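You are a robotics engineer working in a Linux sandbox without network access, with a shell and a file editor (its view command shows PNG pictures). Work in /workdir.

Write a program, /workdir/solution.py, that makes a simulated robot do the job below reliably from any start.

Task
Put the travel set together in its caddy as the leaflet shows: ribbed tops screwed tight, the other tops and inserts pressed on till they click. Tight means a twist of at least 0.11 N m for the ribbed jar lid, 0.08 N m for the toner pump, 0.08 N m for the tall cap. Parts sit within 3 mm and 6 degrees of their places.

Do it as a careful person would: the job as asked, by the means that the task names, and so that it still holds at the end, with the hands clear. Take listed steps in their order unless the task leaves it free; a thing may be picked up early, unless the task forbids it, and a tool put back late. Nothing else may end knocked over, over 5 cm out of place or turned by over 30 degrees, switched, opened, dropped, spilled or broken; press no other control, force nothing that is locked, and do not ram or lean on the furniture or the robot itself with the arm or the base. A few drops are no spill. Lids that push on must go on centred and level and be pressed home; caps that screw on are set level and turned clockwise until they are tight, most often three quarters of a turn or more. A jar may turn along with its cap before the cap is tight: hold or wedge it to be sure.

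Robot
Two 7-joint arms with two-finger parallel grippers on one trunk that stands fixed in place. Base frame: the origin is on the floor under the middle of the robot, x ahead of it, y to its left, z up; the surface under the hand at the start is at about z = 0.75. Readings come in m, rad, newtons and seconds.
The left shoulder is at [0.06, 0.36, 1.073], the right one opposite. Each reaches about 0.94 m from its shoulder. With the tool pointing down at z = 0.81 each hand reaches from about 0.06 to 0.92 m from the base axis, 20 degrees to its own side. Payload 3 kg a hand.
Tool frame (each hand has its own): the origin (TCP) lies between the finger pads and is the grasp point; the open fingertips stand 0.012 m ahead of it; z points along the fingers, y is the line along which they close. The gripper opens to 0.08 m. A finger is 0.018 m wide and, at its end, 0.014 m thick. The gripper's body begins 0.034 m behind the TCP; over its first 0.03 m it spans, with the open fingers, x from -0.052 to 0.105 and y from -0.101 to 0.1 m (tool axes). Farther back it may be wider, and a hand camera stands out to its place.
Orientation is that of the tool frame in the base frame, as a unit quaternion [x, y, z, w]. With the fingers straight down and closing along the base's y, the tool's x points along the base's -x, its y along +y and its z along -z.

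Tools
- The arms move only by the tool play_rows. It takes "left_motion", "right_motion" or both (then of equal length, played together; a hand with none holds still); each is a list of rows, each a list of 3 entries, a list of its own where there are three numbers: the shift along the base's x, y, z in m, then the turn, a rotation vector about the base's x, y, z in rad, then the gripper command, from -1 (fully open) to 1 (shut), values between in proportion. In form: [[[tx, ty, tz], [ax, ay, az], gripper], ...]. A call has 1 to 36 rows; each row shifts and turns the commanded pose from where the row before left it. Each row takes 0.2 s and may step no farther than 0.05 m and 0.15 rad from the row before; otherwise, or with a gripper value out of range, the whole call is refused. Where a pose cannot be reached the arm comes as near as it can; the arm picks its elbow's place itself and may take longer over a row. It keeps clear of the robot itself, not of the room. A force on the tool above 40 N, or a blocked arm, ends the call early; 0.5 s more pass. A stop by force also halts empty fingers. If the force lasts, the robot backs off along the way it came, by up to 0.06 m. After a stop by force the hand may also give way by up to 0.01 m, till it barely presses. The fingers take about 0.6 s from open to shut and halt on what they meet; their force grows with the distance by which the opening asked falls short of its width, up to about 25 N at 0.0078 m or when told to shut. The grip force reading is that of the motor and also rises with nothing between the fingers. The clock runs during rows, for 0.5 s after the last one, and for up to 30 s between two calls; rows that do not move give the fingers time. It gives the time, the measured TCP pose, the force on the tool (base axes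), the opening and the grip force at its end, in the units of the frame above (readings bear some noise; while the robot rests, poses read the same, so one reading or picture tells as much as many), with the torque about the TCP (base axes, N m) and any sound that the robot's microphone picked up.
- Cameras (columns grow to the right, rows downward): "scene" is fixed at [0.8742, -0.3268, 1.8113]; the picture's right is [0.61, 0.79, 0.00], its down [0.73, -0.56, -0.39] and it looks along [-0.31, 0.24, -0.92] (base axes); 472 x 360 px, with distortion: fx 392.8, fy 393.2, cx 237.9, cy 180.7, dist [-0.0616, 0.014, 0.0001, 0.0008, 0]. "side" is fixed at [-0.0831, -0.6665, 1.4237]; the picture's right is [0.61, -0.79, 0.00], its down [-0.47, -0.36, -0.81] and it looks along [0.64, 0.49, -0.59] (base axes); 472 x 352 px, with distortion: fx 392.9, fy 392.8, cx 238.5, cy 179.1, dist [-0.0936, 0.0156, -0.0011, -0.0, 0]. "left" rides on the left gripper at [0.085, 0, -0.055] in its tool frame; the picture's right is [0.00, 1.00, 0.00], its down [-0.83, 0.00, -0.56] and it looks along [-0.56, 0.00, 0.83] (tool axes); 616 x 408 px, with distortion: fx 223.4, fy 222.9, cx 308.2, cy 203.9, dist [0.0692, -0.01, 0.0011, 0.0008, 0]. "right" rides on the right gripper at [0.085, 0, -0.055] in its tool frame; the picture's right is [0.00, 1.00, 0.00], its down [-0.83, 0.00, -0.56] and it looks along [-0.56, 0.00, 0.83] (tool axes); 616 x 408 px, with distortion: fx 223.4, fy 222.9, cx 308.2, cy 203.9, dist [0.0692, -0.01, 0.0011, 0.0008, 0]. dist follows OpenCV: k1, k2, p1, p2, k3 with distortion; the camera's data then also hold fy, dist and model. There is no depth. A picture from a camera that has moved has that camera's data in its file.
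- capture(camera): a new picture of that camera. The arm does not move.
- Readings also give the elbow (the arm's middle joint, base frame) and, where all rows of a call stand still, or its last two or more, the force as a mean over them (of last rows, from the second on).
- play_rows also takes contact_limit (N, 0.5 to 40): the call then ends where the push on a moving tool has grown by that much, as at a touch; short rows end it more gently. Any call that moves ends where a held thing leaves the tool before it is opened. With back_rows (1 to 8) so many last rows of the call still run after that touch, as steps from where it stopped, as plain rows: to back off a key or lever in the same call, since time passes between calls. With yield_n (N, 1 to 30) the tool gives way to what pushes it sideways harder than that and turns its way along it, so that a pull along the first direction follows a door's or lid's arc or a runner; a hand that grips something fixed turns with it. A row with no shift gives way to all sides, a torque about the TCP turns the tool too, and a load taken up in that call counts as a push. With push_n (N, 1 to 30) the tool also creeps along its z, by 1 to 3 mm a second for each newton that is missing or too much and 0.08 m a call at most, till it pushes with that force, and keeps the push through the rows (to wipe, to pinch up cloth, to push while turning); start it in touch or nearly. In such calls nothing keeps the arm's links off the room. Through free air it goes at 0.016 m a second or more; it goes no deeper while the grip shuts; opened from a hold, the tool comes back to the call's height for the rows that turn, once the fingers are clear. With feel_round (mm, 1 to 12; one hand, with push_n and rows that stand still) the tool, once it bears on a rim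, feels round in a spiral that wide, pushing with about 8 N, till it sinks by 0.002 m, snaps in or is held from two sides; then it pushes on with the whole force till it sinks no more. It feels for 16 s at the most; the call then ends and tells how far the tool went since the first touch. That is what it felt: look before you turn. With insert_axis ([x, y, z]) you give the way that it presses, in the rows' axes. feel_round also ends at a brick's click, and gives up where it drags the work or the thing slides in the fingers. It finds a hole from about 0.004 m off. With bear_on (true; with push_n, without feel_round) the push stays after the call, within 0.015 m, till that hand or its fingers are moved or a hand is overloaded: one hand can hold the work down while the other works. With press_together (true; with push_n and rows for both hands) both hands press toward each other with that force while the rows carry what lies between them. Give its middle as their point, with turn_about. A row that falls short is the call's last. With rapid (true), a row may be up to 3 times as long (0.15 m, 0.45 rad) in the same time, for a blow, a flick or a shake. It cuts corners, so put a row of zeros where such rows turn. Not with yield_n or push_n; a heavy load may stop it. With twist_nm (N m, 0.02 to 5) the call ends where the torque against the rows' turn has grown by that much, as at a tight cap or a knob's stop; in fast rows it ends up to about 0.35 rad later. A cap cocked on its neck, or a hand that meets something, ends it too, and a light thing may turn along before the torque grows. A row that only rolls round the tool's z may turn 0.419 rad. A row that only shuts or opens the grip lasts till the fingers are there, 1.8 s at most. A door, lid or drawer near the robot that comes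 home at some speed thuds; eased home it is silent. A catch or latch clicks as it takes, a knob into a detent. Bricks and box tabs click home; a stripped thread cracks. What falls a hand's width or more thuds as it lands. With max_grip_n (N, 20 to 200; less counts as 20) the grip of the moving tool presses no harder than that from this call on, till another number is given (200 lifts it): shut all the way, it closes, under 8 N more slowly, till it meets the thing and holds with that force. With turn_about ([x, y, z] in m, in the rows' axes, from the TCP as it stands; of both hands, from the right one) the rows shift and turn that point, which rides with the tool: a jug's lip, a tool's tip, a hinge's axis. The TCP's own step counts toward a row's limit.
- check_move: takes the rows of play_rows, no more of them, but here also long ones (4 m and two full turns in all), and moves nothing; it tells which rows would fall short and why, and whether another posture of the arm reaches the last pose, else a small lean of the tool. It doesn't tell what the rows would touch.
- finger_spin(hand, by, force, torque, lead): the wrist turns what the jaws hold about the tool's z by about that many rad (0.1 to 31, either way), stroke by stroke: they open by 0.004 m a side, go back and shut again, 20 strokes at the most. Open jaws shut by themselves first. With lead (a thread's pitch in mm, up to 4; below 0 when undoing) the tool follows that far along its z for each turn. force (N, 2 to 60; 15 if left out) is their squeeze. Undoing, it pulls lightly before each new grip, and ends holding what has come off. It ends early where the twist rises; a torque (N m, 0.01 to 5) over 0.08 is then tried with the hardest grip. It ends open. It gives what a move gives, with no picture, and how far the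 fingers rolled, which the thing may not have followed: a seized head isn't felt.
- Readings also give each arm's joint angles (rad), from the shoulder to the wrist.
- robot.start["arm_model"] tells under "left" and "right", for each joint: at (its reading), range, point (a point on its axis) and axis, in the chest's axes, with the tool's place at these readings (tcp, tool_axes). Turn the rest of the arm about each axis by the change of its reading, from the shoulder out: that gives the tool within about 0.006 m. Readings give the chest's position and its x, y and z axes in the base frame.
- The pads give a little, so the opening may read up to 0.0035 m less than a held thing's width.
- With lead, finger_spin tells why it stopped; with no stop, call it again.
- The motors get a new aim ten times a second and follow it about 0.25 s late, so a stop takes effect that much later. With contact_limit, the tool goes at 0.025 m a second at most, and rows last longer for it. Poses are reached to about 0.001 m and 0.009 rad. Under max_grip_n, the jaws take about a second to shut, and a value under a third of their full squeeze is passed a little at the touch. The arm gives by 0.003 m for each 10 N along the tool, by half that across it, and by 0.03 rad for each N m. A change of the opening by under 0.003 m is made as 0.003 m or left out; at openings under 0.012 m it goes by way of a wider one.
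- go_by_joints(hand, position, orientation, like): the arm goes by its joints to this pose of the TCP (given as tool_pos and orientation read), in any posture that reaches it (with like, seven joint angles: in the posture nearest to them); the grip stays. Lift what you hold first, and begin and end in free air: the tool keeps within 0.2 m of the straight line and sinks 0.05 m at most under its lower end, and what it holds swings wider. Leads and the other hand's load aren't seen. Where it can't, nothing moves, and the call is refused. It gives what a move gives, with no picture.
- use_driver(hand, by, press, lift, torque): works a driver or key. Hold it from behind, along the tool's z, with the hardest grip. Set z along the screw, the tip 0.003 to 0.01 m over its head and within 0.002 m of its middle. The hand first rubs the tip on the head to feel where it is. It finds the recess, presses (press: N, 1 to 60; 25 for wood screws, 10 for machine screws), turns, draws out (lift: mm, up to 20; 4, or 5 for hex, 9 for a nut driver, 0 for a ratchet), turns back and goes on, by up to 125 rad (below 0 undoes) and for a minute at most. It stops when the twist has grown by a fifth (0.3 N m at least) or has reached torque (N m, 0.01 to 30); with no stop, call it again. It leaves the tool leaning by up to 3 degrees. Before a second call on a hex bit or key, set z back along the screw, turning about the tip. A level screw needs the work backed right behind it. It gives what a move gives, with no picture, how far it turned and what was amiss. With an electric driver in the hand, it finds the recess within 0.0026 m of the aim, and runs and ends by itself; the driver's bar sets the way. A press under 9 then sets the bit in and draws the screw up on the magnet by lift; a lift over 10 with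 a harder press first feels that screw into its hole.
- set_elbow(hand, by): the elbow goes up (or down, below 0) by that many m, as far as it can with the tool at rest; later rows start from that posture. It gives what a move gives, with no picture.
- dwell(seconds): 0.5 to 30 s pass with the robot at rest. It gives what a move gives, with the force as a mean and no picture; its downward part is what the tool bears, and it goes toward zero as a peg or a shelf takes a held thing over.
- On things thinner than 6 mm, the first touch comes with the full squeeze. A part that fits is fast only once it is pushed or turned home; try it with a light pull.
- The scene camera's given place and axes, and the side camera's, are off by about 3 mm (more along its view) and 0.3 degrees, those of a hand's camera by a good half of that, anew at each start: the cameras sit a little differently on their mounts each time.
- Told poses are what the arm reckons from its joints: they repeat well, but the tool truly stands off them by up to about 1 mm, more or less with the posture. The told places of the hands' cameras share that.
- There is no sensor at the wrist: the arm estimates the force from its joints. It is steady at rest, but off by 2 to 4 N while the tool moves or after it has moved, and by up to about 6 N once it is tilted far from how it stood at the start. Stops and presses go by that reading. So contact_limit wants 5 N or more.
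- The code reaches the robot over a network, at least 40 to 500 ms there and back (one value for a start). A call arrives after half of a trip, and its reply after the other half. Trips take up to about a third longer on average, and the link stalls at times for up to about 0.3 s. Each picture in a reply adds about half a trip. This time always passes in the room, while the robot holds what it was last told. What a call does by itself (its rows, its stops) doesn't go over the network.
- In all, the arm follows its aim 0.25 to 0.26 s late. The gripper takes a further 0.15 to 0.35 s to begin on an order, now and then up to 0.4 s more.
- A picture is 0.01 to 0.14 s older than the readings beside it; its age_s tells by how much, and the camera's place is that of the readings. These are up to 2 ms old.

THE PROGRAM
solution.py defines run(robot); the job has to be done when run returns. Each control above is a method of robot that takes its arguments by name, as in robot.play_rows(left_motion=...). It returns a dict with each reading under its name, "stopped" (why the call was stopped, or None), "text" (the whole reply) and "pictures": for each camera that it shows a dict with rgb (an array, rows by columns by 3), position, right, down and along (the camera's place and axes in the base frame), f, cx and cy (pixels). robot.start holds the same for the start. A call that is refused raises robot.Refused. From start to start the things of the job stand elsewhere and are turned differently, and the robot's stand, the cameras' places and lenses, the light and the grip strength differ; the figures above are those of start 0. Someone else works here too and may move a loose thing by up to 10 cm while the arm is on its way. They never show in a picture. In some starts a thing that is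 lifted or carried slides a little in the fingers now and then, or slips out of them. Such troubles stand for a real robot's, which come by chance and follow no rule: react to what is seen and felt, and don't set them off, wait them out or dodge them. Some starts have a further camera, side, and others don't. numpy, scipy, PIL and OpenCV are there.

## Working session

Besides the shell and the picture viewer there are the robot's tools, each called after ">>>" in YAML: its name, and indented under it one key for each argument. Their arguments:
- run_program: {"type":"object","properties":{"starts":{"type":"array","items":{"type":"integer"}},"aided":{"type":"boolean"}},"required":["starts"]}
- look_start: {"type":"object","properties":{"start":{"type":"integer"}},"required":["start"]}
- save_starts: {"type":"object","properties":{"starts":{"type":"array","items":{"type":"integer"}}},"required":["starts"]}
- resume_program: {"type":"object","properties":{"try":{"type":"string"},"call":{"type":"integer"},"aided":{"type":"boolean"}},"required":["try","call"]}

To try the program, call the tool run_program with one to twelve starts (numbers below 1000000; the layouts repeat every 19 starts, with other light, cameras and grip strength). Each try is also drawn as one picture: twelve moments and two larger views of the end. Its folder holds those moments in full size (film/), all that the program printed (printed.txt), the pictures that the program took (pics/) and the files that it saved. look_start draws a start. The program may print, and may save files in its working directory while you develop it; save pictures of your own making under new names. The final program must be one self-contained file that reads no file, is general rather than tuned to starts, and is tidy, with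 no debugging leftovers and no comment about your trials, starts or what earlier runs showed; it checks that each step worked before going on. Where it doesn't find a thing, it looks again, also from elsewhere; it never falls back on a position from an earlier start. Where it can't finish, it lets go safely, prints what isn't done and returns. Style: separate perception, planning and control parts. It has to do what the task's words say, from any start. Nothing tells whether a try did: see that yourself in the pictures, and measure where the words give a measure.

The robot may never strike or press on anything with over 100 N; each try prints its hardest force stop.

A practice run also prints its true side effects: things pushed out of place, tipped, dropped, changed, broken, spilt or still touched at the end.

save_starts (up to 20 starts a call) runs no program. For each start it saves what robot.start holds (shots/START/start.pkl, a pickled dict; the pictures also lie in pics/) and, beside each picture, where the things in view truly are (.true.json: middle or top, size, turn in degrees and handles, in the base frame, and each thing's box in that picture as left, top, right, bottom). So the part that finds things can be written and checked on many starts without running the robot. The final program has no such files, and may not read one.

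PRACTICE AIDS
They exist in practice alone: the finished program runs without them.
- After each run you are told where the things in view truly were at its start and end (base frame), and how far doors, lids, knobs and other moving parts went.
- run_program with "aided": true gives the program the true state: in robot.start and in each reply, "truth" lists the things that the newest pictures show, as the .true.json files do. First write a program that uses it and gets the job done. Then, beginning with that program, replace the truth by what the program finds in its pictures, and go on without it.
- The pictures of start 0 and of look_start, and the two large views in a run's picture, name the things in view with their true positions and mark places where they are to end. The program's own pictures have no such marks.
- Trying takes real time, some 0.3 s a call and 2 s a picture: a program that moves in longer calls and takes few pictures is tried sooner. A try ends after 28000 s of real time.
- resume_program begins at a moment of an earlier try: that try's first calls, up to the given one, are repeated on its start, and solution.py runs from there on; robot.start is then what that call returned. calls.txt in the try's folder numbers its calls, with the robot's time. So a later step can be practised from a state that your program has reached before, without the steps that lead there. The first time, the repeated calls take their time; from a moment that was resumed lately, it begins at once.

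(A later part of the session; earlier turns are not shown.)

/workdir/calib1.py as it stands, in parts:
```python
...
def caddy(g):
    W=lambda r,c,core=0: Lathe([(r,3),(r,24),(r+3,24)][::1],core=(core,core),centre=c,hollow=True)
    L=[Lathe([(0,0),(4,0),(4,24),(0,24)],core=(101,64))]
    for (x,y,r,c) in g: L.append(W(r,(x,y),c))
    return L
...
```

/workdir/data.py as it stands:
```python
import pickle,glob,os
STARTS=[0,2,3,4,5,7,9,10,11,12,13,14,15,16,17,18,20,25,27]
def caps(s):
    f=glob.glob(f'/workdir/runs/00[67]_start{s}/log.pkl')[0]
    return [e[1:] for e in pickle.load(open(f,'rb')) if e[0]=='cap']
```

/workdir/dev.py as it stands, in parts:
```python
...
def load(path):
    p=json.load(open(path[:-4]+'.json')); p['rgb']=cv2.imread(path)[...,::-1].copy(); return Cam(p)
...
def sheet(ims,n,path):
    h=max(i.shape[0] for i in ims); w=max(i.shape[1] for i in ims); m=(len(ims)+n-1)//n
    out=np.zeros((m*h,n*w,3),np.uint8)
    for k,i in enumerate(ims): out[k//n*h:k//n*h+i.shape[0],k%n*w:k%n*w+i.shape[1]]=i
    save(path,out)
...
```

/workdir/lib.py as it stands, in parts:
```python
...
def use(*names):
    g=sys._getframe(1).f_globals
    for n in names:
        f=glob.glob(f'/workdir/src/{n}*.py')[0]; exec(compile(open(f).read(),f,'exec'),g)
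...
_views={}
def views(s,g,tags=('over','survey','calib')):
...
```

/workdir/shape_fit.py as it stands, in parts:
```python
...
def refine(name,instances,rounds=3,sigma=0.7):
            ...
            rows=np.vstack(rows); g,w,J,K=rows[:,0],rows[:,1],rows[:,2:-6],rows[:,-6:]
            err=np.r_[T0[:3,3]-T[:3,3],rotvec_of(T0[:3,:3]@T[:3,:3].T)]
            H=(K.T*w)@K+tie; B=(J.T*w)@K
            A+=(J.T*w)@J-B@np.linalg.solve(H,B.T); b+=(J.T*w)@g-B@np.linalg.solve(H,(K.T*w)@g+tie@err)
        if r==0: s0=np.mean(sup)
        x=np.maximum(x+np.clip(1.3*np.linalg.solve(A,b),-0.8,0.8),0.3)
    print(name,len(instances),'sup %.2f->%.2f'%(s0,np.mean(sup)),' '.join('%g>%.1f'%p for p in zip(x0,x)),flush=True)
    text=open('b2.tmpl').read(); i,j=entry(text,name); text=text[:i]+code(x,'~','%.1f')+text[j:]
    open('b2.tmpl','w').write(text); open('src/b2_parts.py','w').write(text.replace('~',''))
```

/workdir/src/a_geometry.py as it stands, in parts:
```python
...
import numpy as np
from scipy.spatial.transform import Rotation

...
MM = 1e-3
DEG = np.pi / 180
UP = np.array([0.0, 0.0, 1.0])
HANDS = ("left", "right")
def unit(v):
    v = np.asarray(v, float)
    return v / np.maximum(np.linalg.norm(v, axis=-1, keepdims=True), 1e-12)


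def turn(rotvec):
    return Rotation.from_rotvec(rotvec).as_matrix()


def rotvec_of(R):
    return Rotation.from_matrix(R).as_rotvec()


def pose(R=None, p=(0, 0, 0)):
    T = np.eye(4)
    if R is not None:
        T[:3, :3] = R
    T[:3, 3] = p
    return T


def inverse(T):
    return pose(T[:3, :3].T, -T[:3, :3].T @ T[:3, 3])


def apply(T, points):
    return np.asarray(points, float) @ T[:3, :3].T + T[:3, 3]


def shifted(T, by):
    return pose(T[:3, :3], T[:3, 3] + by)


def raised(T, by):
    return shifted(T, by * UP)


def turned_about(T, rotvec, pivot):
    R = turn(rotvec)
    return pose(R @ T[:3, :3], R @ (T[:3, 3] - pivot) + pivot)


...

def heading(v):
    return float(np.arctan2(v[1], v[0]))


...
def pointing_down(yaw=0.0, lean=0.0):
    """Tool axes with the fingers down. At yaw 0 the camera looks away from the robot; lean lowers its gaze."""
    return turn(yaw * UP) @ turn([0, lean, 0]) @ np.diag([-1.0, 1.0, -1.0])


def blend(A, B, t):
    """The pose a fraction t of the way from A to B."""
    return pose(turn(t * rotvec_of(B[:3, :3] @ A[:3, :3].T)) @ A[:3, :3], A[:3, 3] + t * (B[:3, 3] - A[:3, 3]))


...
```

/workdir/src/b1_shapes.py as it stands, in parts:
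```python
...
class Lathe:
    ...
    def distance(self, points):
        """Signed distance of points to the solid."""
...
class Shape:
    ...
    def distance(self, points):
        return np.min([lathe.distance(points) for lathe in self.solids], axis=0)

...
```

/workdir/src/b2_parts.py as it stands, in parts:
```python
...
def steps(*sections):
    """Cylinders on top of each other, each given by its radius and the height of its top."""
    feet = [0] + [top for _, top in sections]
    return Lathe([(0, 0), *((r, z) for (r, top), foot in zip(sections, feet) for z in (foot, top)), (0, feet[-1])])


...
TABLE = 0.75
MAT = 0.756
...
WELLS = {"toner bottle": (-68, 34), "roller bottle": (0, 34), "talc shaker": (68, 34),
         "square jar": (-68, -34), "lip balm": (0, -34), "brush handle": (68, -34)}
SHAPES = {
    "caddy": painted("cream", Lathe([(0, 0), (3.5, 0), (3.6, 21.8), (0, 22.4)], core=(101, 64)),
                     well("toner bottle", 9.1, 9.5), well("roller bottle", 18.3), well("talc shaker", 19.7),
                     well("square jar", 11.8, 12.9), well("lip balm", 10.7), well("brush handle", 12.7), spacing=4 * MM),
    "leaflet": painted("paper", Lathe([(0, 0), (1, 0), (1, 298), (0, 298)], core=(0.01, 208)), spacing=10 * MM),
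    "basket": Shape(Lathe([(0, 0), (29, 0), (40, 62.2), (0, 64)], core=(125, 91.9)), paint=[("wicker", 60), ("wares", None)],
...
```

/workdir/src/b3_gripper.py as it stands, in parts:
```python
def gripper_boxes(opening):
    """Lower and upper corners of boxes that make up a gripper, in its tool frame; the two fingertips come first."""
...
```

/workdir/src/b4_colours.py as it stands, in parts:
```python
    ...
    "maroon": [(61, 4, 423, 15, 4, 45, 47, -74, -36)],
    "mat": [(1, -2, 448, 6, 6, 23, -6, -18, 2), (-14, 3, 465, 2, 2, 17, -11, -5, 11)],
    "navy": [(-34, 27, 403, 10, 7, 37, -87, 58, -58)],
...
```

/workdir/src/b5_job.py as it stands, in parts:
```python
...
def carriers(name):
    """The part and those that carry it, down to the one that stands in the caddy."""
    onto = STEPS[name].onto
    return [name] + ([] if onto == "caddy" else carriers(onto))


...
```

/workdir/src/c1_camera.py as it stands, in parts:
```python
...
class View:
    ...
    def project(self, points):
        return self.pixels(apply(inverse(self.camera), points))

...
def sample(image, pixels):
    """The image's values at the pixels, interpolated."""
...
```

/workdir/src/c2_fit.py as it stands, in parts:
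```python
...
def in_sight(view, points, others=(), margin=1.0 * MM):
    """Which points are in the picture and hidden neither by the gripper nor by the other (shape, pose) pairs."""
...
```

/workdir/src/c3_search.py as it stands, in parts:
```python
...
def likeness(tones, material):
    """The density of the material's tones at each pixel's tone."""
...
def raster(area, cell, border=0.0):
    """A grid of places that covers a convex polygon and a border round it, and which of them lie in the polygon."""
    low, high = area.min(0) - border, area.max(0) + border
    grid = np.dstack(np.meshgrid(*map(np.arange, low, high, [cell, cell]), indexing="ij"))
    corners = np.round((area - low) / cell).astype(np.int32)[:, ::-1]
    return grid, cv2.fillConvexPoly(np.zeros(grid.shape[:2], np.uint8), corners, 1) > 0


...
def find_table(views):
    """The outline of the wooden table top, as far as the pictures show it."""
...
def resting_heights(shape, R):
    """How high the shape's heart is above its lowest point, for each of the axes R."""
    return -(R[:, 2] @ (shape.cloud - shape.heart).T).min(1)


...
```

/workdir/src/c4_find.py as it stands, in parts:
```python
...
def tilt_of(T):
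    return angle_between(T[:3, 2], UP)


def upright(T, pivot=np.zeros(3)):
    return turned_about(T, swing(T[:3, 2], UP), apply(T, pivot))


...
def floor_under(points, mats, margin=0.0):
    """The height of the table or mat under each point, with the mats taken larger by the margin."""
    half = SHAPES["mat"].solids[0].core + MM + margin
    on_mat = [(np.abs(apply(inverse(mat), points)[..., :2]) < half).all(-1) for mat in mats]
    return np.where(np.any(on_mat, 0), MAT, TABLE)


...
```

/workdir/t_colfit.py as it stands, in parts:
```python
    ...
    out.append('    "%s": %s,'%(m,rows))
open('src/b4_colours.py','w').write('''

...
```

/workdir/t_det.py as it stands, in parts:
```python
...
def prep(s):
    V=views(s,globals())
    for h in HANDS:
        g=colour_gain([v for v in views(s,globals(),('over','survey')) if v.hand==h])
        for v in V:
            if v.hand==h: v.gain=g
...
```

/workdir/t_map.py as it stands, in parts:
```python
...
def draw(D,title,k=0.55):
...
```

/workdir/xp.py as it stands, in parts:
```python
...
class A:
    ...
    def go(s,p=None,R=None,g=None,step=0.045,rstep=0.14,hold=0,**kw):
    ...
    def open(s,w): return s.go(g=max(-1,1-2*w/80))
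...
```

View /workdir/tmp/a.png

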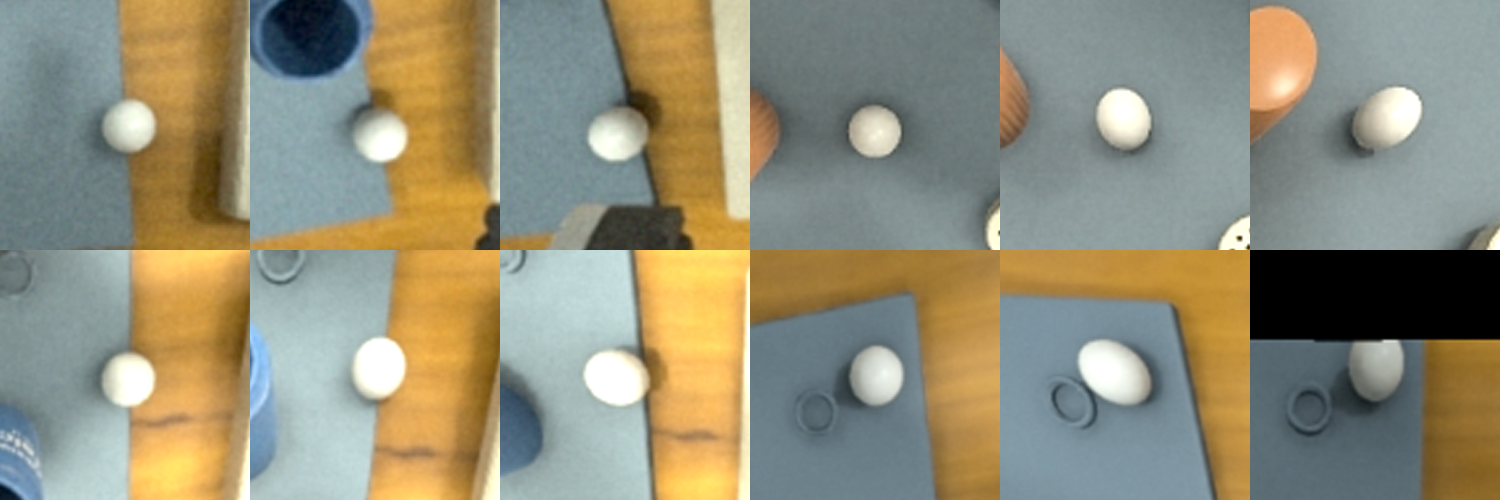

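```bash
cd /workdir; cat > src/d1_kinematics.py <<'EOF'
# ======================================================================================================================
# Planning
# ======================================================================================================================


def waypoints(corners, step, twist):
    """Poses along straight moves from corner to corner, at most a step and a twist apart."""
    poses = [corners[0]]
    for A, B in itertools.pairwise(corners):
        size = max(np.linalg.norm(B[:3, 3] - A[:3, 3]) / step, turn_between(A, B) / twist)
        poses += [blend(A, B, t) for t in np.linspace(0, 1, int(np.ceil(size - 1e-6)) + 1)[1:]]
    return np.array(poses)


class Kinematics:
    """Forward and inverse kinematics of one arm, for many postures at once."""

    REST = np.array([0.0, 0.2, 0.0, 2.0, 0.0, 1.0, -0.785])
    REST_PULL = np.array([0.3, 0.2, 1.0, 0.1, 0.3, 0.1, 0.05])
    BALLS = np.array([0.09, 0.08, 0.08, 0.075, 0.065, 0.125])

    def __init__(self, model, chest):
        self.at = np.array(model["at"])
        self.low, self.high = np.array(model["range"]).T
        self.points = apply(chest, model["point"])
        self.axes = unit(np.array(model["axis"]) @ chest[:3, :3].T)
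        u, _, v = np.linalg.svd(np.array(model["tool_axes"]).T)
        self.tool = chest @ pose(u @ v, model["tcp"])
        self.skews = np.cross(np.eye(3)[None], self.axes[:, None])

    def forward(self, q):
        """For postures q (n x 7): points on the joints' axes, the axes, the tool's axes and its place."""
        q = np.atleast_2d(q) - self.at
        R, t = np.tile(np.eye(3), (len(q), 1, 1)), np.zeros((len(q), 3))
        points, axes = [], []
        for j, K in enumerate(self.skews):
            points.append(R @ self.points[j] + t)
            axes.append(R @ self.axes[j])
            angle = q[:, j, None, None]
            R = R @ (np.eye(3) + np.sin(angle) * K + (1 - np.cos(angle)) * (K @ K))
            t = points[-1] - R @ self.points[j]
        return np.stack(points, 1), np.stack(axes, 1), R @ self.tool[:3, :3], R @ self.tool[:3, 3] + t

    def tools(self, q):
        return np.array([pose(R, p) for R, p in zip(*self.forward(q)[2:])])

    def balls(self, q):
        """The middles of balls that enclose the arm from its elbow on; the last one encloses the gripper."""
        points, _, R, p = self.forward(q)
        forearm = [points[:, 3] + t * (points[:, 4] - points[:, 3]) for t in np.linspace(0, 1, 4)]
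        return np.stack([*forearm, p - 0.2 * R[:, :, 2], p - 0.07 * R[:, :, 2]], 1)

    def solve(self, goals, seeds, settle, rounds):
        """Postures near the seeds that reach the goals, and which of them do.

        With settle they also move toward a relaxed posture; without it they change as little as they can, as the
        arm's own controller does.
        """
        q = np.array(np.atleast_2d(seeds), float)
        goals = np.broadcast_to(goals, (len(q), 4, 4))
        for i in range(rounds + 1):
            points, axes, R, p = self.forward(q)
            error = np.c_[goals[:, :3, 3] - p, 0.3 * rotvec_of(goals[:, :3, :3] @ R.transpose(0, 2, 1))]
            size = np.linalg.norm(error, axis=1)
            settling = settle and i < rounds - 6
            if i == rounds or (size.max() < 5e-4 and not settling):
                return q, size < 2e-3
            J = np.concatenate([np.cross(axes, p[:, None] - points), 0.3 * axes], 2).transpose(0, 2, 1)
            damping = (1e-5 + 0.02 * size[:, None, None]) * np.eye(6)
            solver = J.transpose(0, 2, 1) @ np.linalg.inv(J @ J.transpose(0, 2, 1) + damping)
            free = np.zeros_like(q)
            if settling:
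                free = self.REST_PULL * (self.REST - q) * 0.4
                free += 1.5 * (np.maximum(self.low + 0.4 - q, 0) - np.maximum(q - self.high + 0.4, 0))
            step = free + (solver @ (error - (J @ free[..., None])[..., 0])[..., None])[..., 0]
            step /= np.maximum(1, np.abs(step).max(1, keepdims=True) / 0.5)
            q = np.clip(q + step, self.low, self.high)

    def slack(self, q):
        """How far each posture is from its nearest joint limit, or from a stretched elbow."""
        return np.minimum(np.minimum(q - self.low, self.high - q).min(-1), q[..., 3] - 0.7)

    def relaxed(self, goals):
        """For each goal a relaxed posture that reaches it, and its slack (below 0 where there is none)."""
        goals = np.reshape(goals, (-1, 4, 4))
        seeds = np.tile(self.REST, (len(goals), 1))
        away = goals[:, :3, 3] - 0.2 * goals[:, :3, 2] - self.points[0]
        seeds[:, 0] = np.clip(-np.arctan2(away[:, 1], away[:, 0]), -2, 2)
        _, axes, R, _ = self.forward(seeds)
        roll = np.einsum("ni,ni->n", rotvec_of(goals[:, :3, :3] @ R.transpose(0, 2, 1)), axes[:, 6])
        seeds[:, 6] = np.clip(seeds[:, 6] + roll, self.low[6], self.high[6])
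        q, reached = self.solve(goals, seeds, True, 30)
        return q, np.where(reached, self.slack(q), -1.0)

    def follow(self, q, corners):
        """The postures that the arm goes through on straight moves, or None if it runs into a limit."""
        postures, least = [q], min(0.1, self.slack(q) - 0.02)
        for goal in waypoints(corners, 0.06, 0.3)[1:]:
            (q,), (reached,) = self.solve(goal, q, False, 8)
            if not reached or self.slack(q) < least:
                return None
            postures.append(q)
        return np.array(postures)


EOF
python - <<'EOF'
p='src/a_geometry.py'; s=open(p).read()
s=s.replace('''def heading(v):''','''def turn_between(A, B):
    return float(np.linalg.norm(rotvec_of(B[:3, :3] @ A[:3, :3].T)))


def heading(v):''')
s=s.replace('''def turned_about(T''','''def backed_off(T, by):
    return shifted(T, -by * T[:3, 2])


def spun(T, count):
    """The pose turned about its own z axis in so many even steps."""
    return np.array([T @ pose(turn(angle * UP)) for angle in np.arange(count) * 2 * np.pi / count])


def turned_about(T''')
open(p,'w').write(s)
p='src/b2_parts.py'
EOF
cat > src/d2_planner.py <<'EOF'
ROOMY = 15 * MM
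OPEN_TO_GRASP, OPEN_TO_LEAVE = 13 * MM, 9 * MM
STEEPEST = 56 * DEG
PARKED = {hand: pose(pointing_down(side * 40 * DEG), [0.42, side * 0.62, 1.1]) for hand, side in zip(HANDS, (1, -1))}
PUMP_IN_STAND = pose(None, [0, 0, 3.5 * MM])


def hull(opening, sweep=0.0, load=None, grip=None):
    """Boxes round a hand with their safety margins, drawn back by the sweep, and round the load that it grips."""
    boxes = np.vstack([gripper_boxes(opening), np.array([[(-75, -75, -150), (75, 75, -110)]]) * MM])
    margins = np.array([1.2, 1.2, 2, 2, 2, 2, 4, 4, 4, 5, 5, 2]) * MM
    boxes += margins[:, None, None] * np.array([-1, 1])[:, None]
    boxes[:, 0, 2] -= sweep
    if load:
        cloud = SHAPES[load].sparse_cloud
        slices = np.array_split(apply(grip, cloud[np.argsort(cloud[:, 2])]), 4)
        boxes = np.vstack([boxes, [(points.min(0), points.max(0)) for points in slices]])
    return boxes


def distance_to_boxes(points, tools, boxes):
    """For each tool pose, how far the points stay from the boxes that ride on it, up to ROOMY."""
    least = np.full(len(tools), ROOMY)
    middles, halves = boxes.mean(1).astype(np.float32), (np.diff(boxes, axis=1)[:, 0] / 2).astype(np.float32)
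    for chunk in np.array_split(np.arange(len(tools)), len(tools) // 24 + 1):
        R, t = tools[chunk, :3, :3], tools[chunk, :3, 3]
        centres, extents = middles @ R.transpose(0, 2, 1) + t[:, None], (halves + ROOMY) @ np.abs(R).transpose(0, 2, 1)
        for middle, half, low, high in zip(middles, halves, (centres - extents).min(0), (centres + extents).max(0)):
            near = points[((points > low) & (points < high)).all(1)]
            if len(near):
                local = R.transpose(0, 2, 1).astype(np.float32) @ (near.T - t[..., None]).astype(np.float32)
                least[chunk] = np.minimum(least[chunk], (np.abs(local - middle[:, None]) - half[:, None]).max(1).min(1))
    return least


def crowding(room):
    """The cost of having only so much room."""
    return np.where(room < 0, np.inf, 3 * (1 - room / ROOMY) ** 2)


def lean_of(tools):
    return np.arccos(np.clip(-tools[..., 2, 2], -1, 1))


def standoff(name):
    """How far from its grasp a hand is clear of the part."""
    return max(45 * MM, SHAPES[name].height - STEPS[name].hold + 32 * MM)


@dataclass
class Goals:
    """Poses in which a part may be left, with their costs, and the things that the hand may come close to there."""

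    kind: str  # "seat", "stand" or "floor"
    poses: np.ndarray
    costs: np.ndarray
    near: tuple = ()


@dataclass
class Transfer:
    """A plan to pick a part up: with which hand, how the part's frame lies in it, and where it is to go."""

    name: str
    hand: str
    tool: np.ndarray
    grip: np.ndarray
    goals: Goals


@dataclass
class Route:
    """Straight moves, then perhaps a swing by the joints into a posture, and straight moves on from there."""

    first: list
    posture: np.ndarray = None
    then: list = ()


class Planner:
    """Chooses grasps, places, viewpoints and routes that keep an arm clear of the scene and of the parked arm."""

    def __init__(self, scene, kinematics):
        self.scene, self.kinematics = scene, kinematics
        self.parked = {hand: arm.balls(arm.relaxed(PARKED[hand])[0])[0] for hand, arm in kinematics.items()}
        self.failed = []

    def room(self, tools, boxes, ignore=()):
        """How far a hand stays from the things of the scene at each pose; below 0 if it touches them or the table."""
        if not len(tools):
            return np.zeros(0)
        corners = np.array(list(itertools.product(*np.moveaxis(boxes, (2, 1), (0, 1))))).transpose(2, 0, 1).reshape(-1, 3)
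        corners = corners @ tools[:, :3, :3].transpose(0, 2, 1) + tools[:, None, :3, 3]
        above = (corners[..., 2] - floor_under(corners, self.scene.mats, 4 * MM)).min(1)
        room = np.where(above < 0, above, ROOMY)
        if (above >= 0).any():
            room[above >= 0] = distance_to_boxes(self.scene.obstacles(ignore), tools[above >= 0], boxes)
        return room

    def arm_clear(self, hand, postures):
        """Which postures keep the arm off the table, the leaflet and the parked arm."""
        balls, radii = self.kinematics[hand].balls(postures), Kinematics.BALLS
        other = self.parked[HANDS[hand == "left"]]
        gaps = np.linalg.norm(balls[:, :, None] - other, axis=3) - radii[:, None] - radii
        clear = (gaps.min((1, 2)) > 0.01) & (balls[:, :-1, 2] - radii[:-1] > TABLE + 0.03).all(1)
        for shape, T in self.scene.things():
            if shape.reach > 0.04:
                clear &= (shape.distance(apply(inverse(T), balls[:, :-1])) > radii[:-1]).all(1)
        return clear

    def strain(self, hand, tools):
        """The cost of reaching each pose and of rising from it, and the postures for it."""
        arm = self.kinematics[hand]
        postures, slack = arm.relaxed(tools)
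        above, reached = arm.solve([raised(T, max(0.88 - T[2, 3], 0.05)) for T in tools], postures, False, 10)
        slack = np.minimum(slack, np.where(reached, arm.slack(above), -1))
        fine = (slack > 0.15) & self.arm_clear(hand, postures)
        return np.where(fine, 8 * np.maximum(0.6 - slack, 0) ** 2, np.inf), postures

    def grasps(self, name, straight):
        """The ways to grasp a part as it is: tool poses, their styles (the part's pose in the hand) and costs.

        A straight grasp comes along the part's axis."""
        shape, step, T = SHAPES[name], STEPS[name], self.scene.poses[name]
        frames = spun(T, 4) if shape.square else spun(T @ pose(turn(heading(T[2, :3]) * UP)), 24)
        if straight:
            styles = [(0, step.hold - 3 * MM, 0), (0, step.hold - MM, 0)]
        elif tilt_of(T) < 30 * DEG:
            styles = itertools.product(np.radians([0, -15, 15, -28, 30, 45]), step.hold + np.array([-3, 0]) * MM, [0])
        else:
            styles = itertools.product(np.radians(np.r_[-180:-90:15, -90:90:5, 90:180:15]),
                                       step.hold + np.array([-3, 1, -9]) * MM, np.array([0, 3, 5.5]) * MM)
        tools, grips, costs = [], [], []
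        for lean, height, aside in styles:
            grasp = backed_off(pose(pointing_down(0, lean), [np.sign(lean) * aside, 0, height]), 3 * MM)
            for tool in frames @ grasp:
                if lean_of(tool) < STEEPEST and abs(tool[2, 1]) < np.sin(24 * DEG):
                    tools.append(tool)
                    grips.append(inverse(grasp))
                    costs.append((aside + abs(height + 3 * MM - step.hold)) / (10 * MM) + lean_of(tool) ** 2
                                 + (0 if straight else 3 * abs(tool[2, 1])))
        tools, grips, costs = np.reshape(tools, (-1, 4, 4)), np.reshape(grips, (-1, 4, 4)), np.array(costs)
        for failure in self.failed:
            costs += [3.0 * (np.linalg.norm(tool[:3, 3] - failure[:3, 3]) < 8 * MM and turn_between(tool, failure) < 35 * DEG)
                      for tool in tools]
        boxes = hull(step.width + OPEN_TO_GRASP, standoff(name))
        costs += crowding(self.room(tools, boxes, (name,)))
        keep = np.flatnonzero(np.isfinite(costs))
        if len(keep):
            keep = keep[distance_to_boxes(apply(T, shape.sparse_cloud), tools[keep], boxes) > -MM]
        return tools[keep], grips[keep], costs[keep]

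    def seats(self, name):
        """The part's place in the caddy."""
        poses = spun(self.scene.seat(name), 4 if SHAPES[name].square else 24)
        return Goals("seat", poses, np.zeros(len(poses)), ("caddy", *self.scene.stack(name)))

    def upright_rests(self, name):
        """Places to stand a part up; it may be let go at a slant from which it settles upright."""
        shape = SHAPES[name]
        if name == "toner pump":
            return Goals("stand", spun(self.scene.poses["pump stand"] @ PUMP_IN_STAND, 24), np.zeros(24), ("pump stand",))
        foot = shape.solids[0].profile
        tipping = np.arctan2(foot[foot[:, 1] == 0, 0].max() + shape.solids[0].core.min(), shape.heart[2])
        return self.rests(name, [(share * min(tipping, 35 * DEG), 3 * abs(share)) for share in (0, -0.2, 0.2, -0.4, 0.4)])

    def lying_rests(self, name):
        """Places to lay a part down from which it can be stood up."""
        goals = self.rests(name, [(np.pi / 2, 0), (-np.pi / 2, 0)])
        sides = np.sign(goals.poses[:, 2, 0])
        grasps = [pose(pointing_down(np.pi * (side < 0), 45 * DEG), [side * 6 * MM, 0, STEPS[name].hold]) for side in sides]
        tools = goals.poses @ np.array(grasps)
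        goals.costs += crowding(self.room(tools, hull(STEPS[name].width + OPEN_TO_GRASP, standoff(name)), (name,)))
        goals.costs += np.minimum(*(self.strain(hand, tools)[0] for hand in HANDS))
        return goals

    def rests(self, name, slants):
        """Poses of a part on free spots of the table, for the given pairs of slant and cost."""
        shape, poses, costs = SHAPES[name], [], []
        for (spot_cost, spot), yaw, (slant, cost) in itertools.product(self.scene.free_spots(name), range(0, 360, 30), slants):
            R = turn(yaw * DEG * UP) @ turn([0, slant, 0])
            poses.append(pose(R, spot + resting_heights(shape, R[None]) * UP - R @ shape.heart))
            costs.append(spot_cost + cost)
        return Goals("floor", np.reshape(poses, (-1, 4, 4)), np.array(costs))

    def releases(self, name, grip, goals):
        """The tool poses that leave a part so gripped at one of the goals, and their costs."""
        tools = goals.poses @ inverse(grip)
        keep = (lean_of(tools) < STEEPEST) & np.isfinite(goals.costs)
        tools, boxes = tools[keep], hull(STEPS[name].width + OPEN_TO_LEAVE, standoff(name))
        costs = goals.costs[keep] + lean_of(tools) ** 2 + crowding(self.room(tools, boxes, (name, *goals.near)))
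        best = np.argsort(costs)[:min(40, np.isfinite(costs).sum())]
        return tools[best], costs[best]

    def transfer(self, name, goals):
        """The best plan that brings a part from where it is to one of the goals, or None."""
        tools, grips, costs = self.grasps(name, goals.kind == "seat")
        if not len(tools):
            return None
        styles = np.unique(grips.round(5), axis=0, return_inverse=True)[1].ravel()
        plans = []
        for style in sorted(set(styles), key=lambda style: costs[styles == style].min()):
            picks = np.flatnonzero(styles == style)
            if plans and costs[picks].min() > min(cost for cost, _ in plans) - 0.5:
                break
            drops, drop_costs = self.releases(name, grips[picks[0]], goals)
            for hand in HANDS if len(drops) else ():
                (pick_strain, before), (drop_strain, after) = self.strain(hand, tools[picks]), self.strain(hand, drops)
                total = (costs[picks] + pick_strain)[:, None] + drop_costs + drop_strain
                total += 0.3 * np.abs(before[:, None] - after).max(2) + 0.1 * np.abs(before - Kinematics.REST).sum(1)[:, None]
                best = picks[total.min(1).argmin()]
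                if np.isfinite(total.min()):
                    plans.append((total.min(), Transfer(name, hand, tools[best], grips[best], goals)))
        return min(plans, key=lambda plan: plan[0])[1] if plans else None

    def release(self, hand, posture, name, grip, goals):
        """The best tool pose for leaving a held part at one of the goals, or None."""
        tools, costs = self.releases(name, grip, goals)
        if not len(tools):
            return None
        strain, postures = self.strain(hand, tools)
        costs = costs + strain + 0.5 * np.abs(postures - posture).max(1)
        return tools[costs.argmin()] if np.isfinite(costs.min()) else None

    def relocation(self, name):
        """A plan that stands a part up on a free spot or, failing that, lays it down there."""
        plan = self.transfer(name, self.upright_rests(name))
        return plan or self.transfer(name, self.lying_rests(name))

    def next_move(self, name):
        """A plan that takes the part to its seat or, failing that, brings that nearer."""
        plan = self.transfer(name, self.seats(name)) if tilt_of(self.scene.poses[name]) < 26 * DEG else None
        plan = plan or self.relocation(name)
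        for neighbour in self.scene.neighbours(name):
            plan = plan or self.relocation(neighbour)
        return plan

    def viewpoint(self, hand, posture, eye, target):
        """A tool pose that has the camera at about that place, with the target well in view, or None."""
        axes = np.array([pointing_down(yaw * DEG, lean * DEG) for yaw in range(0, 360, 20) for lean in range(0, 41, 10)])
        sight = unit(target - eye) @ (axes @ CAMERA_MOUNT[:3, :3])
        costs = 2 * (sight[:, 0] / 0.55) ** 4 + 2 * ((sight[:, 1] + 0.12) / 0.25) ** 4
        for height in (0, 0.04, 0.08):
            tools = np.array([pose(R, eye + height * UP - R @ CAMERA_MOUNT[:3, 3]) for R in axes[costs < 4]])
            if len(tools):
                strain, postures = self.strain(hand, tools)
                total = costs[costs < 4] + strain + np.abs(postures - posture).max(1)
                total[self.room(tools, hull(0.08)) < ROOMY] = np.inf
                if np.isfinite(total.min()):
                    return tools[total.argmin()]
        return None

    def second_view(self, hand, tool, target, boxes):
        """A tool pose near the given one from which the camera sees the target from another side."""
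        eye = apply(tool, CAMERA_MOUNT[:3, 3])
        toward = (target - eye) * [1, 1, 0]
        nearer = toward * max(0.0, 1 - 0.025 / max(np.linalg.norm(toward), MM))
        aside = 0.07 * unit(tool[:3, 1] * [1, 1, 0])
        shifts = [nearer] * (np.linalg.norm(nearer) > 0.045 and lean_of(tool) < 25 * DEG) + [aside, -aside]
        tools = np.array([shifted(tool, shift + height * UP) for height in (0.015, 0.045) for shift in shifts])
        fine = np.isfinite(self.strain(hand, tools)[0]) & (self.room(tools, boxes) > 8 * MM)
        return tools[fine.argmax()] if fine.any() else raised(tool, 0.06)

    def turning_range(self, hand, posture, tool, name):
        """How far a hand round a seated part can turn about the vertical, clockwise and the other way."""
        arm, boxes = self.kinematics[hand], hull(STEPS[name].width + OPEN_TO_LEAVE)
        ranges = []
        for way, limit in ((-1, arm.low[6]), (1, arm.high[6])):
            angles = np.arange(0, way * (limit - posture[6]) - 0.3, 5 * DEG)
            tools = np.array([turned_about(tool, way * angle * UP, tool[:3, 3]) for angle in angles])
            blocked = np.flatnonzero(self.room(tools, boxes, (name, "caddy", *self.scene.stack(name))) < MM)
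            ranges.append(max(0, (blocked[0] if len(blocked) else len(angles)) - 1) * 5 * DEG)
        return ranges

    def route(self, hand, posture, start, goal, boxes):
        """A way to the goal that rises no higher than it must and ends in a good posture, or None."""
        arm = self.kinematics[hand]
        (wanted,), (slack,) = arm.relaxed(goal)
        direct = None
        for height in np.arange(max(start[2, 3], goal[2, 3]), 1.2, 0.015):
            corners = [start, raised(start, height - start[2, 3]), raised(goal, height - goal[2, 3]), goal]
            if self.room(waypoints(corners[1:3], 0.015, 0.12), boxes).min() > 0.8 * ROOMY:
                postures = arm.follow(posture, corners)
                if postures is not None and self.arm_clear(hand, postures).all():
                    direct = Route(corners[1:])
                    if np.abs(postures[-1] - wanted).max() < 0.6 and arm.slack(postures[-1]) > min(0.3, slack - 0.1):
                        return direct
                break
        return (slack > 0 and self.swing_route(hand, posture, start, wanted, goal, boxes)) or direct

    def swing_route(self, hand, posture, start, wanted, goal, boxes):
        """A route that goes by the joints, high above the things, or None."""
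        arm = self.kinematics[hand]
        for height in np.arange(0.94, 1.15, 0.05):
            leaving, landing = (raised(T, max(height - T[2, 3], 0)) for T in (start, goal))
            up, down = arm.follow(posture, [start, leaving]), arm.follow(wanted, [goal, landing])
            if up is None or down is None:
                continue
            postures = np.linspace(up[-1], down[-1], 30)
            tools = np.array([raised(T, -0.02) for T in arm.tools(postures)])
            if self.room(tools, boxes).min() >= ROOMY and self.arm_clear(hand, postures).all():
                return Route([leaving], down[-1], [landing, goal])
        return None


EOF
cat > src/c5_scene.py <<'EOF'


def bare_ground(views, table):
    """Points of the table top and its mats, each with the radius of the empty ground round it."""
    cell = 5 * MM
    grid, within = raster(table, cell, cell)
    places, total = np.dstack([grid, np.full(grid.shape[:2], (TABLE + MAT) / 2)]), 0
    for view in views:
        tones = sample(view.tones, view.project(places))
        seen = in_sight(view, places.reshape(-1, 3)).reshape(grid.shape[:2])
        total = total + seen * np.where(likeness(tones, "wood") + likeness(tones, "mat") > 4 * STRAY, 1, -0.7)
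    empty = cv2.morphologyEx(((total > 0) & within).astype(np.uint8), cv2.MORPH_CLOSE, np.ones((3, 3)))
    inland = cv2.distanceTransform(within.astype(np.uint8), cv2.DIST_L2, 5) * cell - 0.04
    radii = np.minimum(cv2.distanceTransform(empty, cv2.DIST_L2, 5) * cell, inland)
    return places[::3, ::3].reshape(-1, 3), radii[::3, ::3].ravel()


class Scene:
    """What is known about the things on the table."""

    def __init__(self):
        self.poses = {}
        self.placed = []
        self.table = self.bare = None

    @property
    def mats(self):
        return [self.poses[name] for name in ("left mat", "right mat") if name in self.poses]

    @property
    def loose(self):
        return [name for name in self.poses if name in STEPS and name not in self.placed]

    def things(self, ignore=()):
        """The shapes and poses of all that rises above the mats."""
        return [(SHAPES[name], T) for name, T in self.poses.items() if name not in ignore and not name.endswith("mat")]

    def obstacles(self, ignore=()):
        """Points on the things; the basket counts as taller for its handles and wares."""
        clouds = [apply(T, shape.sparse_cloud * [1, 1, 1.25 if shape is SHAPES["basket"] else 1]) for shape, T in self.things(ignore)]
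        return np.vstack([np.zeros((0, 3)), *clouds])

    def seat(self, name):
        x, y = WELLS.get(name, (0, 0))
        return self.poses[STEPS[name].onto] @ pose(None, [x * MM, y * MM, STEPS[name].seat])

    def stack(self, name):
        """The parts that are in place in the well where this one belongs, the lowest first."""
        return tuple(part for part in self.placed if carriers(part)[-1] == carriers(name)[-1])

    def neighbours(self, name):
        """The loose parts near a part or its seat, those first that are the most in the way."""
        places = np.array([apply(self.poses[name], SHAPES[name].heart), self.seat(name)[:3, 3]])
        gaps = {}
        for other in self.loose:
            cloud = apply(self.poses[other], SHAPES[other].sparse_cloud)
            gaps[other] = (np.linalg.norm(cloud[:, None, :2] - places[:, :2], axis=2).min(1) - (cloud[:, 2] - TABLE)).min()
        return sorted((other for other in gaps if other != name and gaps[other] < 0.08), key=gaps.get)

    def free_spots(self, name):
        """A few flat, empty spots with their costs: the more room round them and the nearer to the part, the better."""
        reach, (points, radii) = SHAPES[name].reach, self.bare
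        flat = floor_under(points, self.mats, reach + 10 * MM) == floor_under(points, self.mats, -reach - 10 * MM)
        points = points[flat & (radii > reach + 10 * MM)]
        points[:, 2] = floor_under(points, self.mats)
        gaps = cKDTree(self.obstacles((name,))[:, :2]).query(points[:, :2])[0] - reach
        origin = self.poses.get(name, self.poses["caddy"])[:3, 3]
        costs = 1.5 * np.linalg.norm(points - origin, axis=1) + 0.03 / np.clip(gaps, MM, 0.12) + 0.2 * (points[:, 2] > TABLE)
        costs[(gaps < 20 * MM) | (points[:, 0] > self.poses["leaflet"][0, 3])] = np.inf
        spots = []
        while len(spots) < 8 and np.isfinite(costs).any():
            spots.append((costs.min(), points[costs.argmin()]))
            costs[np.linalg.norm(points - spots[-1][1], axis=1) < 0.1] = np.inf
        return spots


EOF
sed -i 's/^from scipy.spatial.transform import Rotation/from scipy.spatial import cKDTree\nfrom scipy.spatial.transform import Rotation/' src/a_geometry.py
cat > t_bare.py <<'EOF'
from t_det import *
use('b5','c5')
from t_map import draw
ims=[]
for s in STARTS:
    prep(s); A=views(s,globals(),('over','survey')); table=find_table(A); B=bare_ground(A,table); pickle.dump((table,B),open(f'tmp/bare{s}.pkl','wb'))
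    import lib; lib._views.clear()
    k=0.36; im=draw(pickle.load(open(f'tmp/det{s}.pkl','rb')),str(s),k); im=np.pad(im,((0,70),(50,20),(0,0)),constant_values=255)
    px=lambda P: np.c_[(0.62-P[:,1])*1000*k+50,(0.98-P[:,0])*1000*k].astype(np.int32)
    cv2.polylines(im,[px(table)],True,(200,120,0),1)
    for p in px(B[0][B[1]>0.03]): cv2.circle(im,tuple(p),1,(0,170,170),-1)
    ims.append(im)
sheet(ims[:12],3,'tmp/a.png')
EOF
time python t_bare.py
```

```text
real	0m38.210s
user	1m0.437s
sys	0m0.496s
```

View /workdir/tmp/a.png

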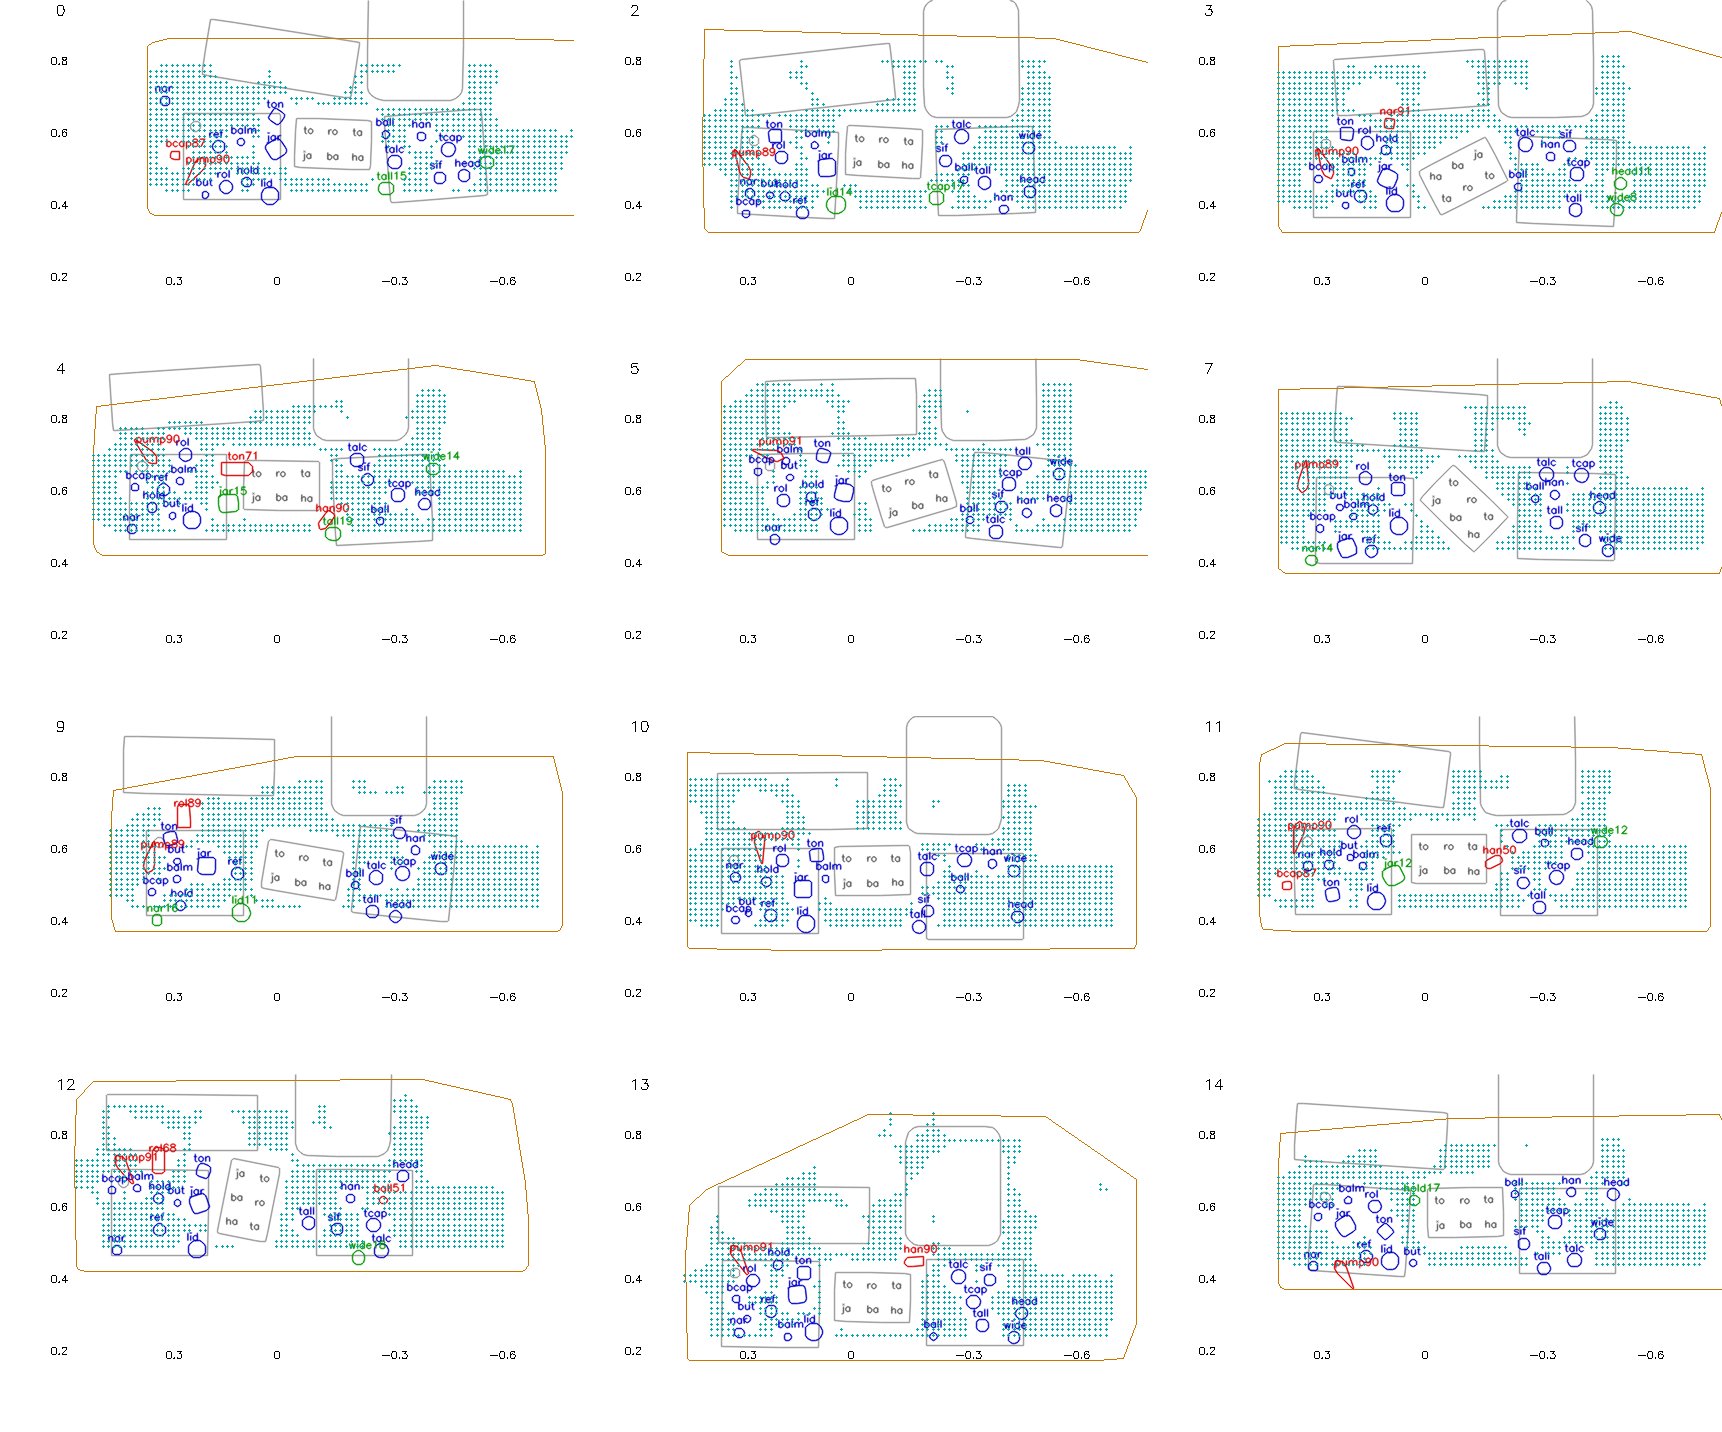

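```bash
cd /workdir; grep -n "'mat'" t_colfit.py | cut -c1-200; cp src/b4_colours.py tmp/b4_old.py
sed -i 's/grid, within = raster(table, cell, cell)/grid, within = raster(table, cell, 3 * cell)/' src/c5_scene.py
python - <<'EOF'
p='src/b4_colours.py'; s=open(p).read()
s=s.replace('"mat": [(1, -2, 448, 6, 6, 23, -6, -18, 2), (-14, 3, 465, 2, 2, 17, -11, -5, 11)]','"mat": [(-14, 3, 463, 2, 2, 19, -11, -5, 11)]')
open(p,'w').write(s)
p='src/b2_parts.py'; s=open(p).read()
for p in ('src/b2_parts.py','b2.tmpl'):
    s=open(p).read()
    if 'left mat' not in s: open(p,'w').write(s.rstrip('\n')+'\nSHAPES["left mat"] = SHAPES["right mat"] = SHAPES["mat"]\n')
EOF
tail -4 src/b2_parts.py | cut -c1-100; python t_bare.py
cat > t_plan.py <<'EOF'
from lib import *
use('a_','b1','b2','b3','b4','b5','c1','c2','c3','c4','c5','d1','d2')
o=pickle.load(open('shots/0/start.pkl','rb'))
K={h:Kinematics(o['arm_model'][h],pose(np.array(o['chest axes']).T,o['chest position'])) for h in HANDS}
def scene_of(s):
    S=Scene(); S.poses={n:v[0] for n,v in pickle.load(open(f'tmp/det{s}.pkl','rb')).items()}; S.table,S.bare=pickle.load(open(f'tmp/bare{s}.pkl','rb'))
    S.poses['roller ball']=upright(S.poses['roller ball'],SHAPES['roller ball'].heart); return S
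def sim(s,verbose=False):
    S=scene_of(s); P=Planner(S,K); t0=time.time(); out=[]; q={h:K[h].relaxed(PARKED[h])[0][0] for h in HANDS}; jumps=0; last=None
    def go(h,goal,boxes):
        nonlocal jumps
        start=K[h].tools(q[h])[0]; r=P.route(h,q[h],start,goal,boxes)
        if r is None: out.append('NOROUTE'); q[h]=K[h].relaxed(goal)[0][0]; return
        if r.posture is None: q[h]=K[h].follow(q[h],[start]+r.first)[-1]
        else: jumps+=1; q[h]=K[h].follow(r.posture,r.then)[-1]
    for name in STEPS:
        for k in range(6):
            p=P.next_move(name)
            if p is None: out.append('FAIL '+name); S.poses[name]=S.seat(name); break
            h=p.hand; n=p.name; w=STEPS[n].width
            if last and last!=h: go(last,PARKED[last],hull(0.08))
            last=h; hover=backed_off(p.tool,standoff(n)); go(h,hover,hull(w+OPEN_TO_GRASP))
            room=P.room(p.tool[None],hull(w+OPEN_TO_GRASP,standoff(n)),(n,))[0]
            f=K[h].follow(q[h],[hover,p.tool,raised(p.tool,0.04)])
            if f is None: out.append('NOPICK '+n)
            else: q[h]=f[-1]
            t0_=tilt_of(S.poses[n]); del S.poses[n]; drop=P.release(h,q[h],n,p.grip,p.goals)
            if drop is None: out.append('NODROP '+n); S.poses[n]=p.tool@p.grip; continue
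            go(h,raised(drop,0.05),hull(w,0,n,p.grip)); T=drop@p.grip
            if p.goals.kind!='seat': out.append('%s%s:%s %.0f>%.0f (lean %.0f>%.0f, %.0fcm)'%('' if n==name else '*',n,h[0],t0_/DEG,tilt_of(T)/DEG,lean_of(p.tool)/DEG,lean_of(drop)/DEG,100*np.linalg.norm(drop[:3,3]-p.tool[:3,3])))
            elif room<3*MM: out.append('tight %s %.1f'%(n,room*1000))
            if tilt_of(T)<30*DEG: T=upright(T); T[2,3]=floor_under(T[:3,3],S.mats) if p.goals.kind=='floor' else T[2,3]
            S.poses[n]=T
            if p.goals.kind=='seat':
                if STEPS[n].fit=='screw':
                    r=P.turning_range(h,K[h].relaxed(drop)[0][0],drop,n)
                    if sum(r)<150*DEG: out.append('range %s %.0f'%(n,sum(r)/DEG))
                break
        else: out.append('LOOP '+name); S.poses[name]=S.seat(name)
        S.placed.append(name)
    print(s,'%.0fs %d jumps'%(time.time()-t0,jumps),' | '.join(out),flush=True)
if __name__=='__main__':
    for s in (list(map(int,sys.argv[1:])) or STARTS): sim(s)
EOF
python t_plan.py 0 4
```

```text
3:K={'mat':2,'wood':2,'paper':2,'haze':2,'frost':2,'wares':2,'peach':2,'yellow':2,'orange':2,'cream':2,'grey':2,'white':2,'pink':2,'green':2}
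    "wide cover": Shape(cap(15.8, 25.2, 14.6, 20, 0.4), paint=[("haze", 22), ("frost", None)]),
    "narrow cover": Shape(cap(13, 24.7, 12.1, 22, 0.4), paint=[("haze", 24), ("frost", None)]),
}
SHAPES["left mat"] = SHAPES["right mat"] = SHAPES["mat"]
0 6s 7 jumps balm cap:l 87>14 (lean 22>51, 4cm) | toner pump:l 90>0 (lean 35>55, 12cm)
4 10s 6 jumps *tall cap:r 19>0 (lean 19>0, 40cm) | brush handle:l 90>10 (lean 25>55, 9cm) | toner bottle:r 71>9 (lean 6>56, 60cm) | FAIL toner pump
```

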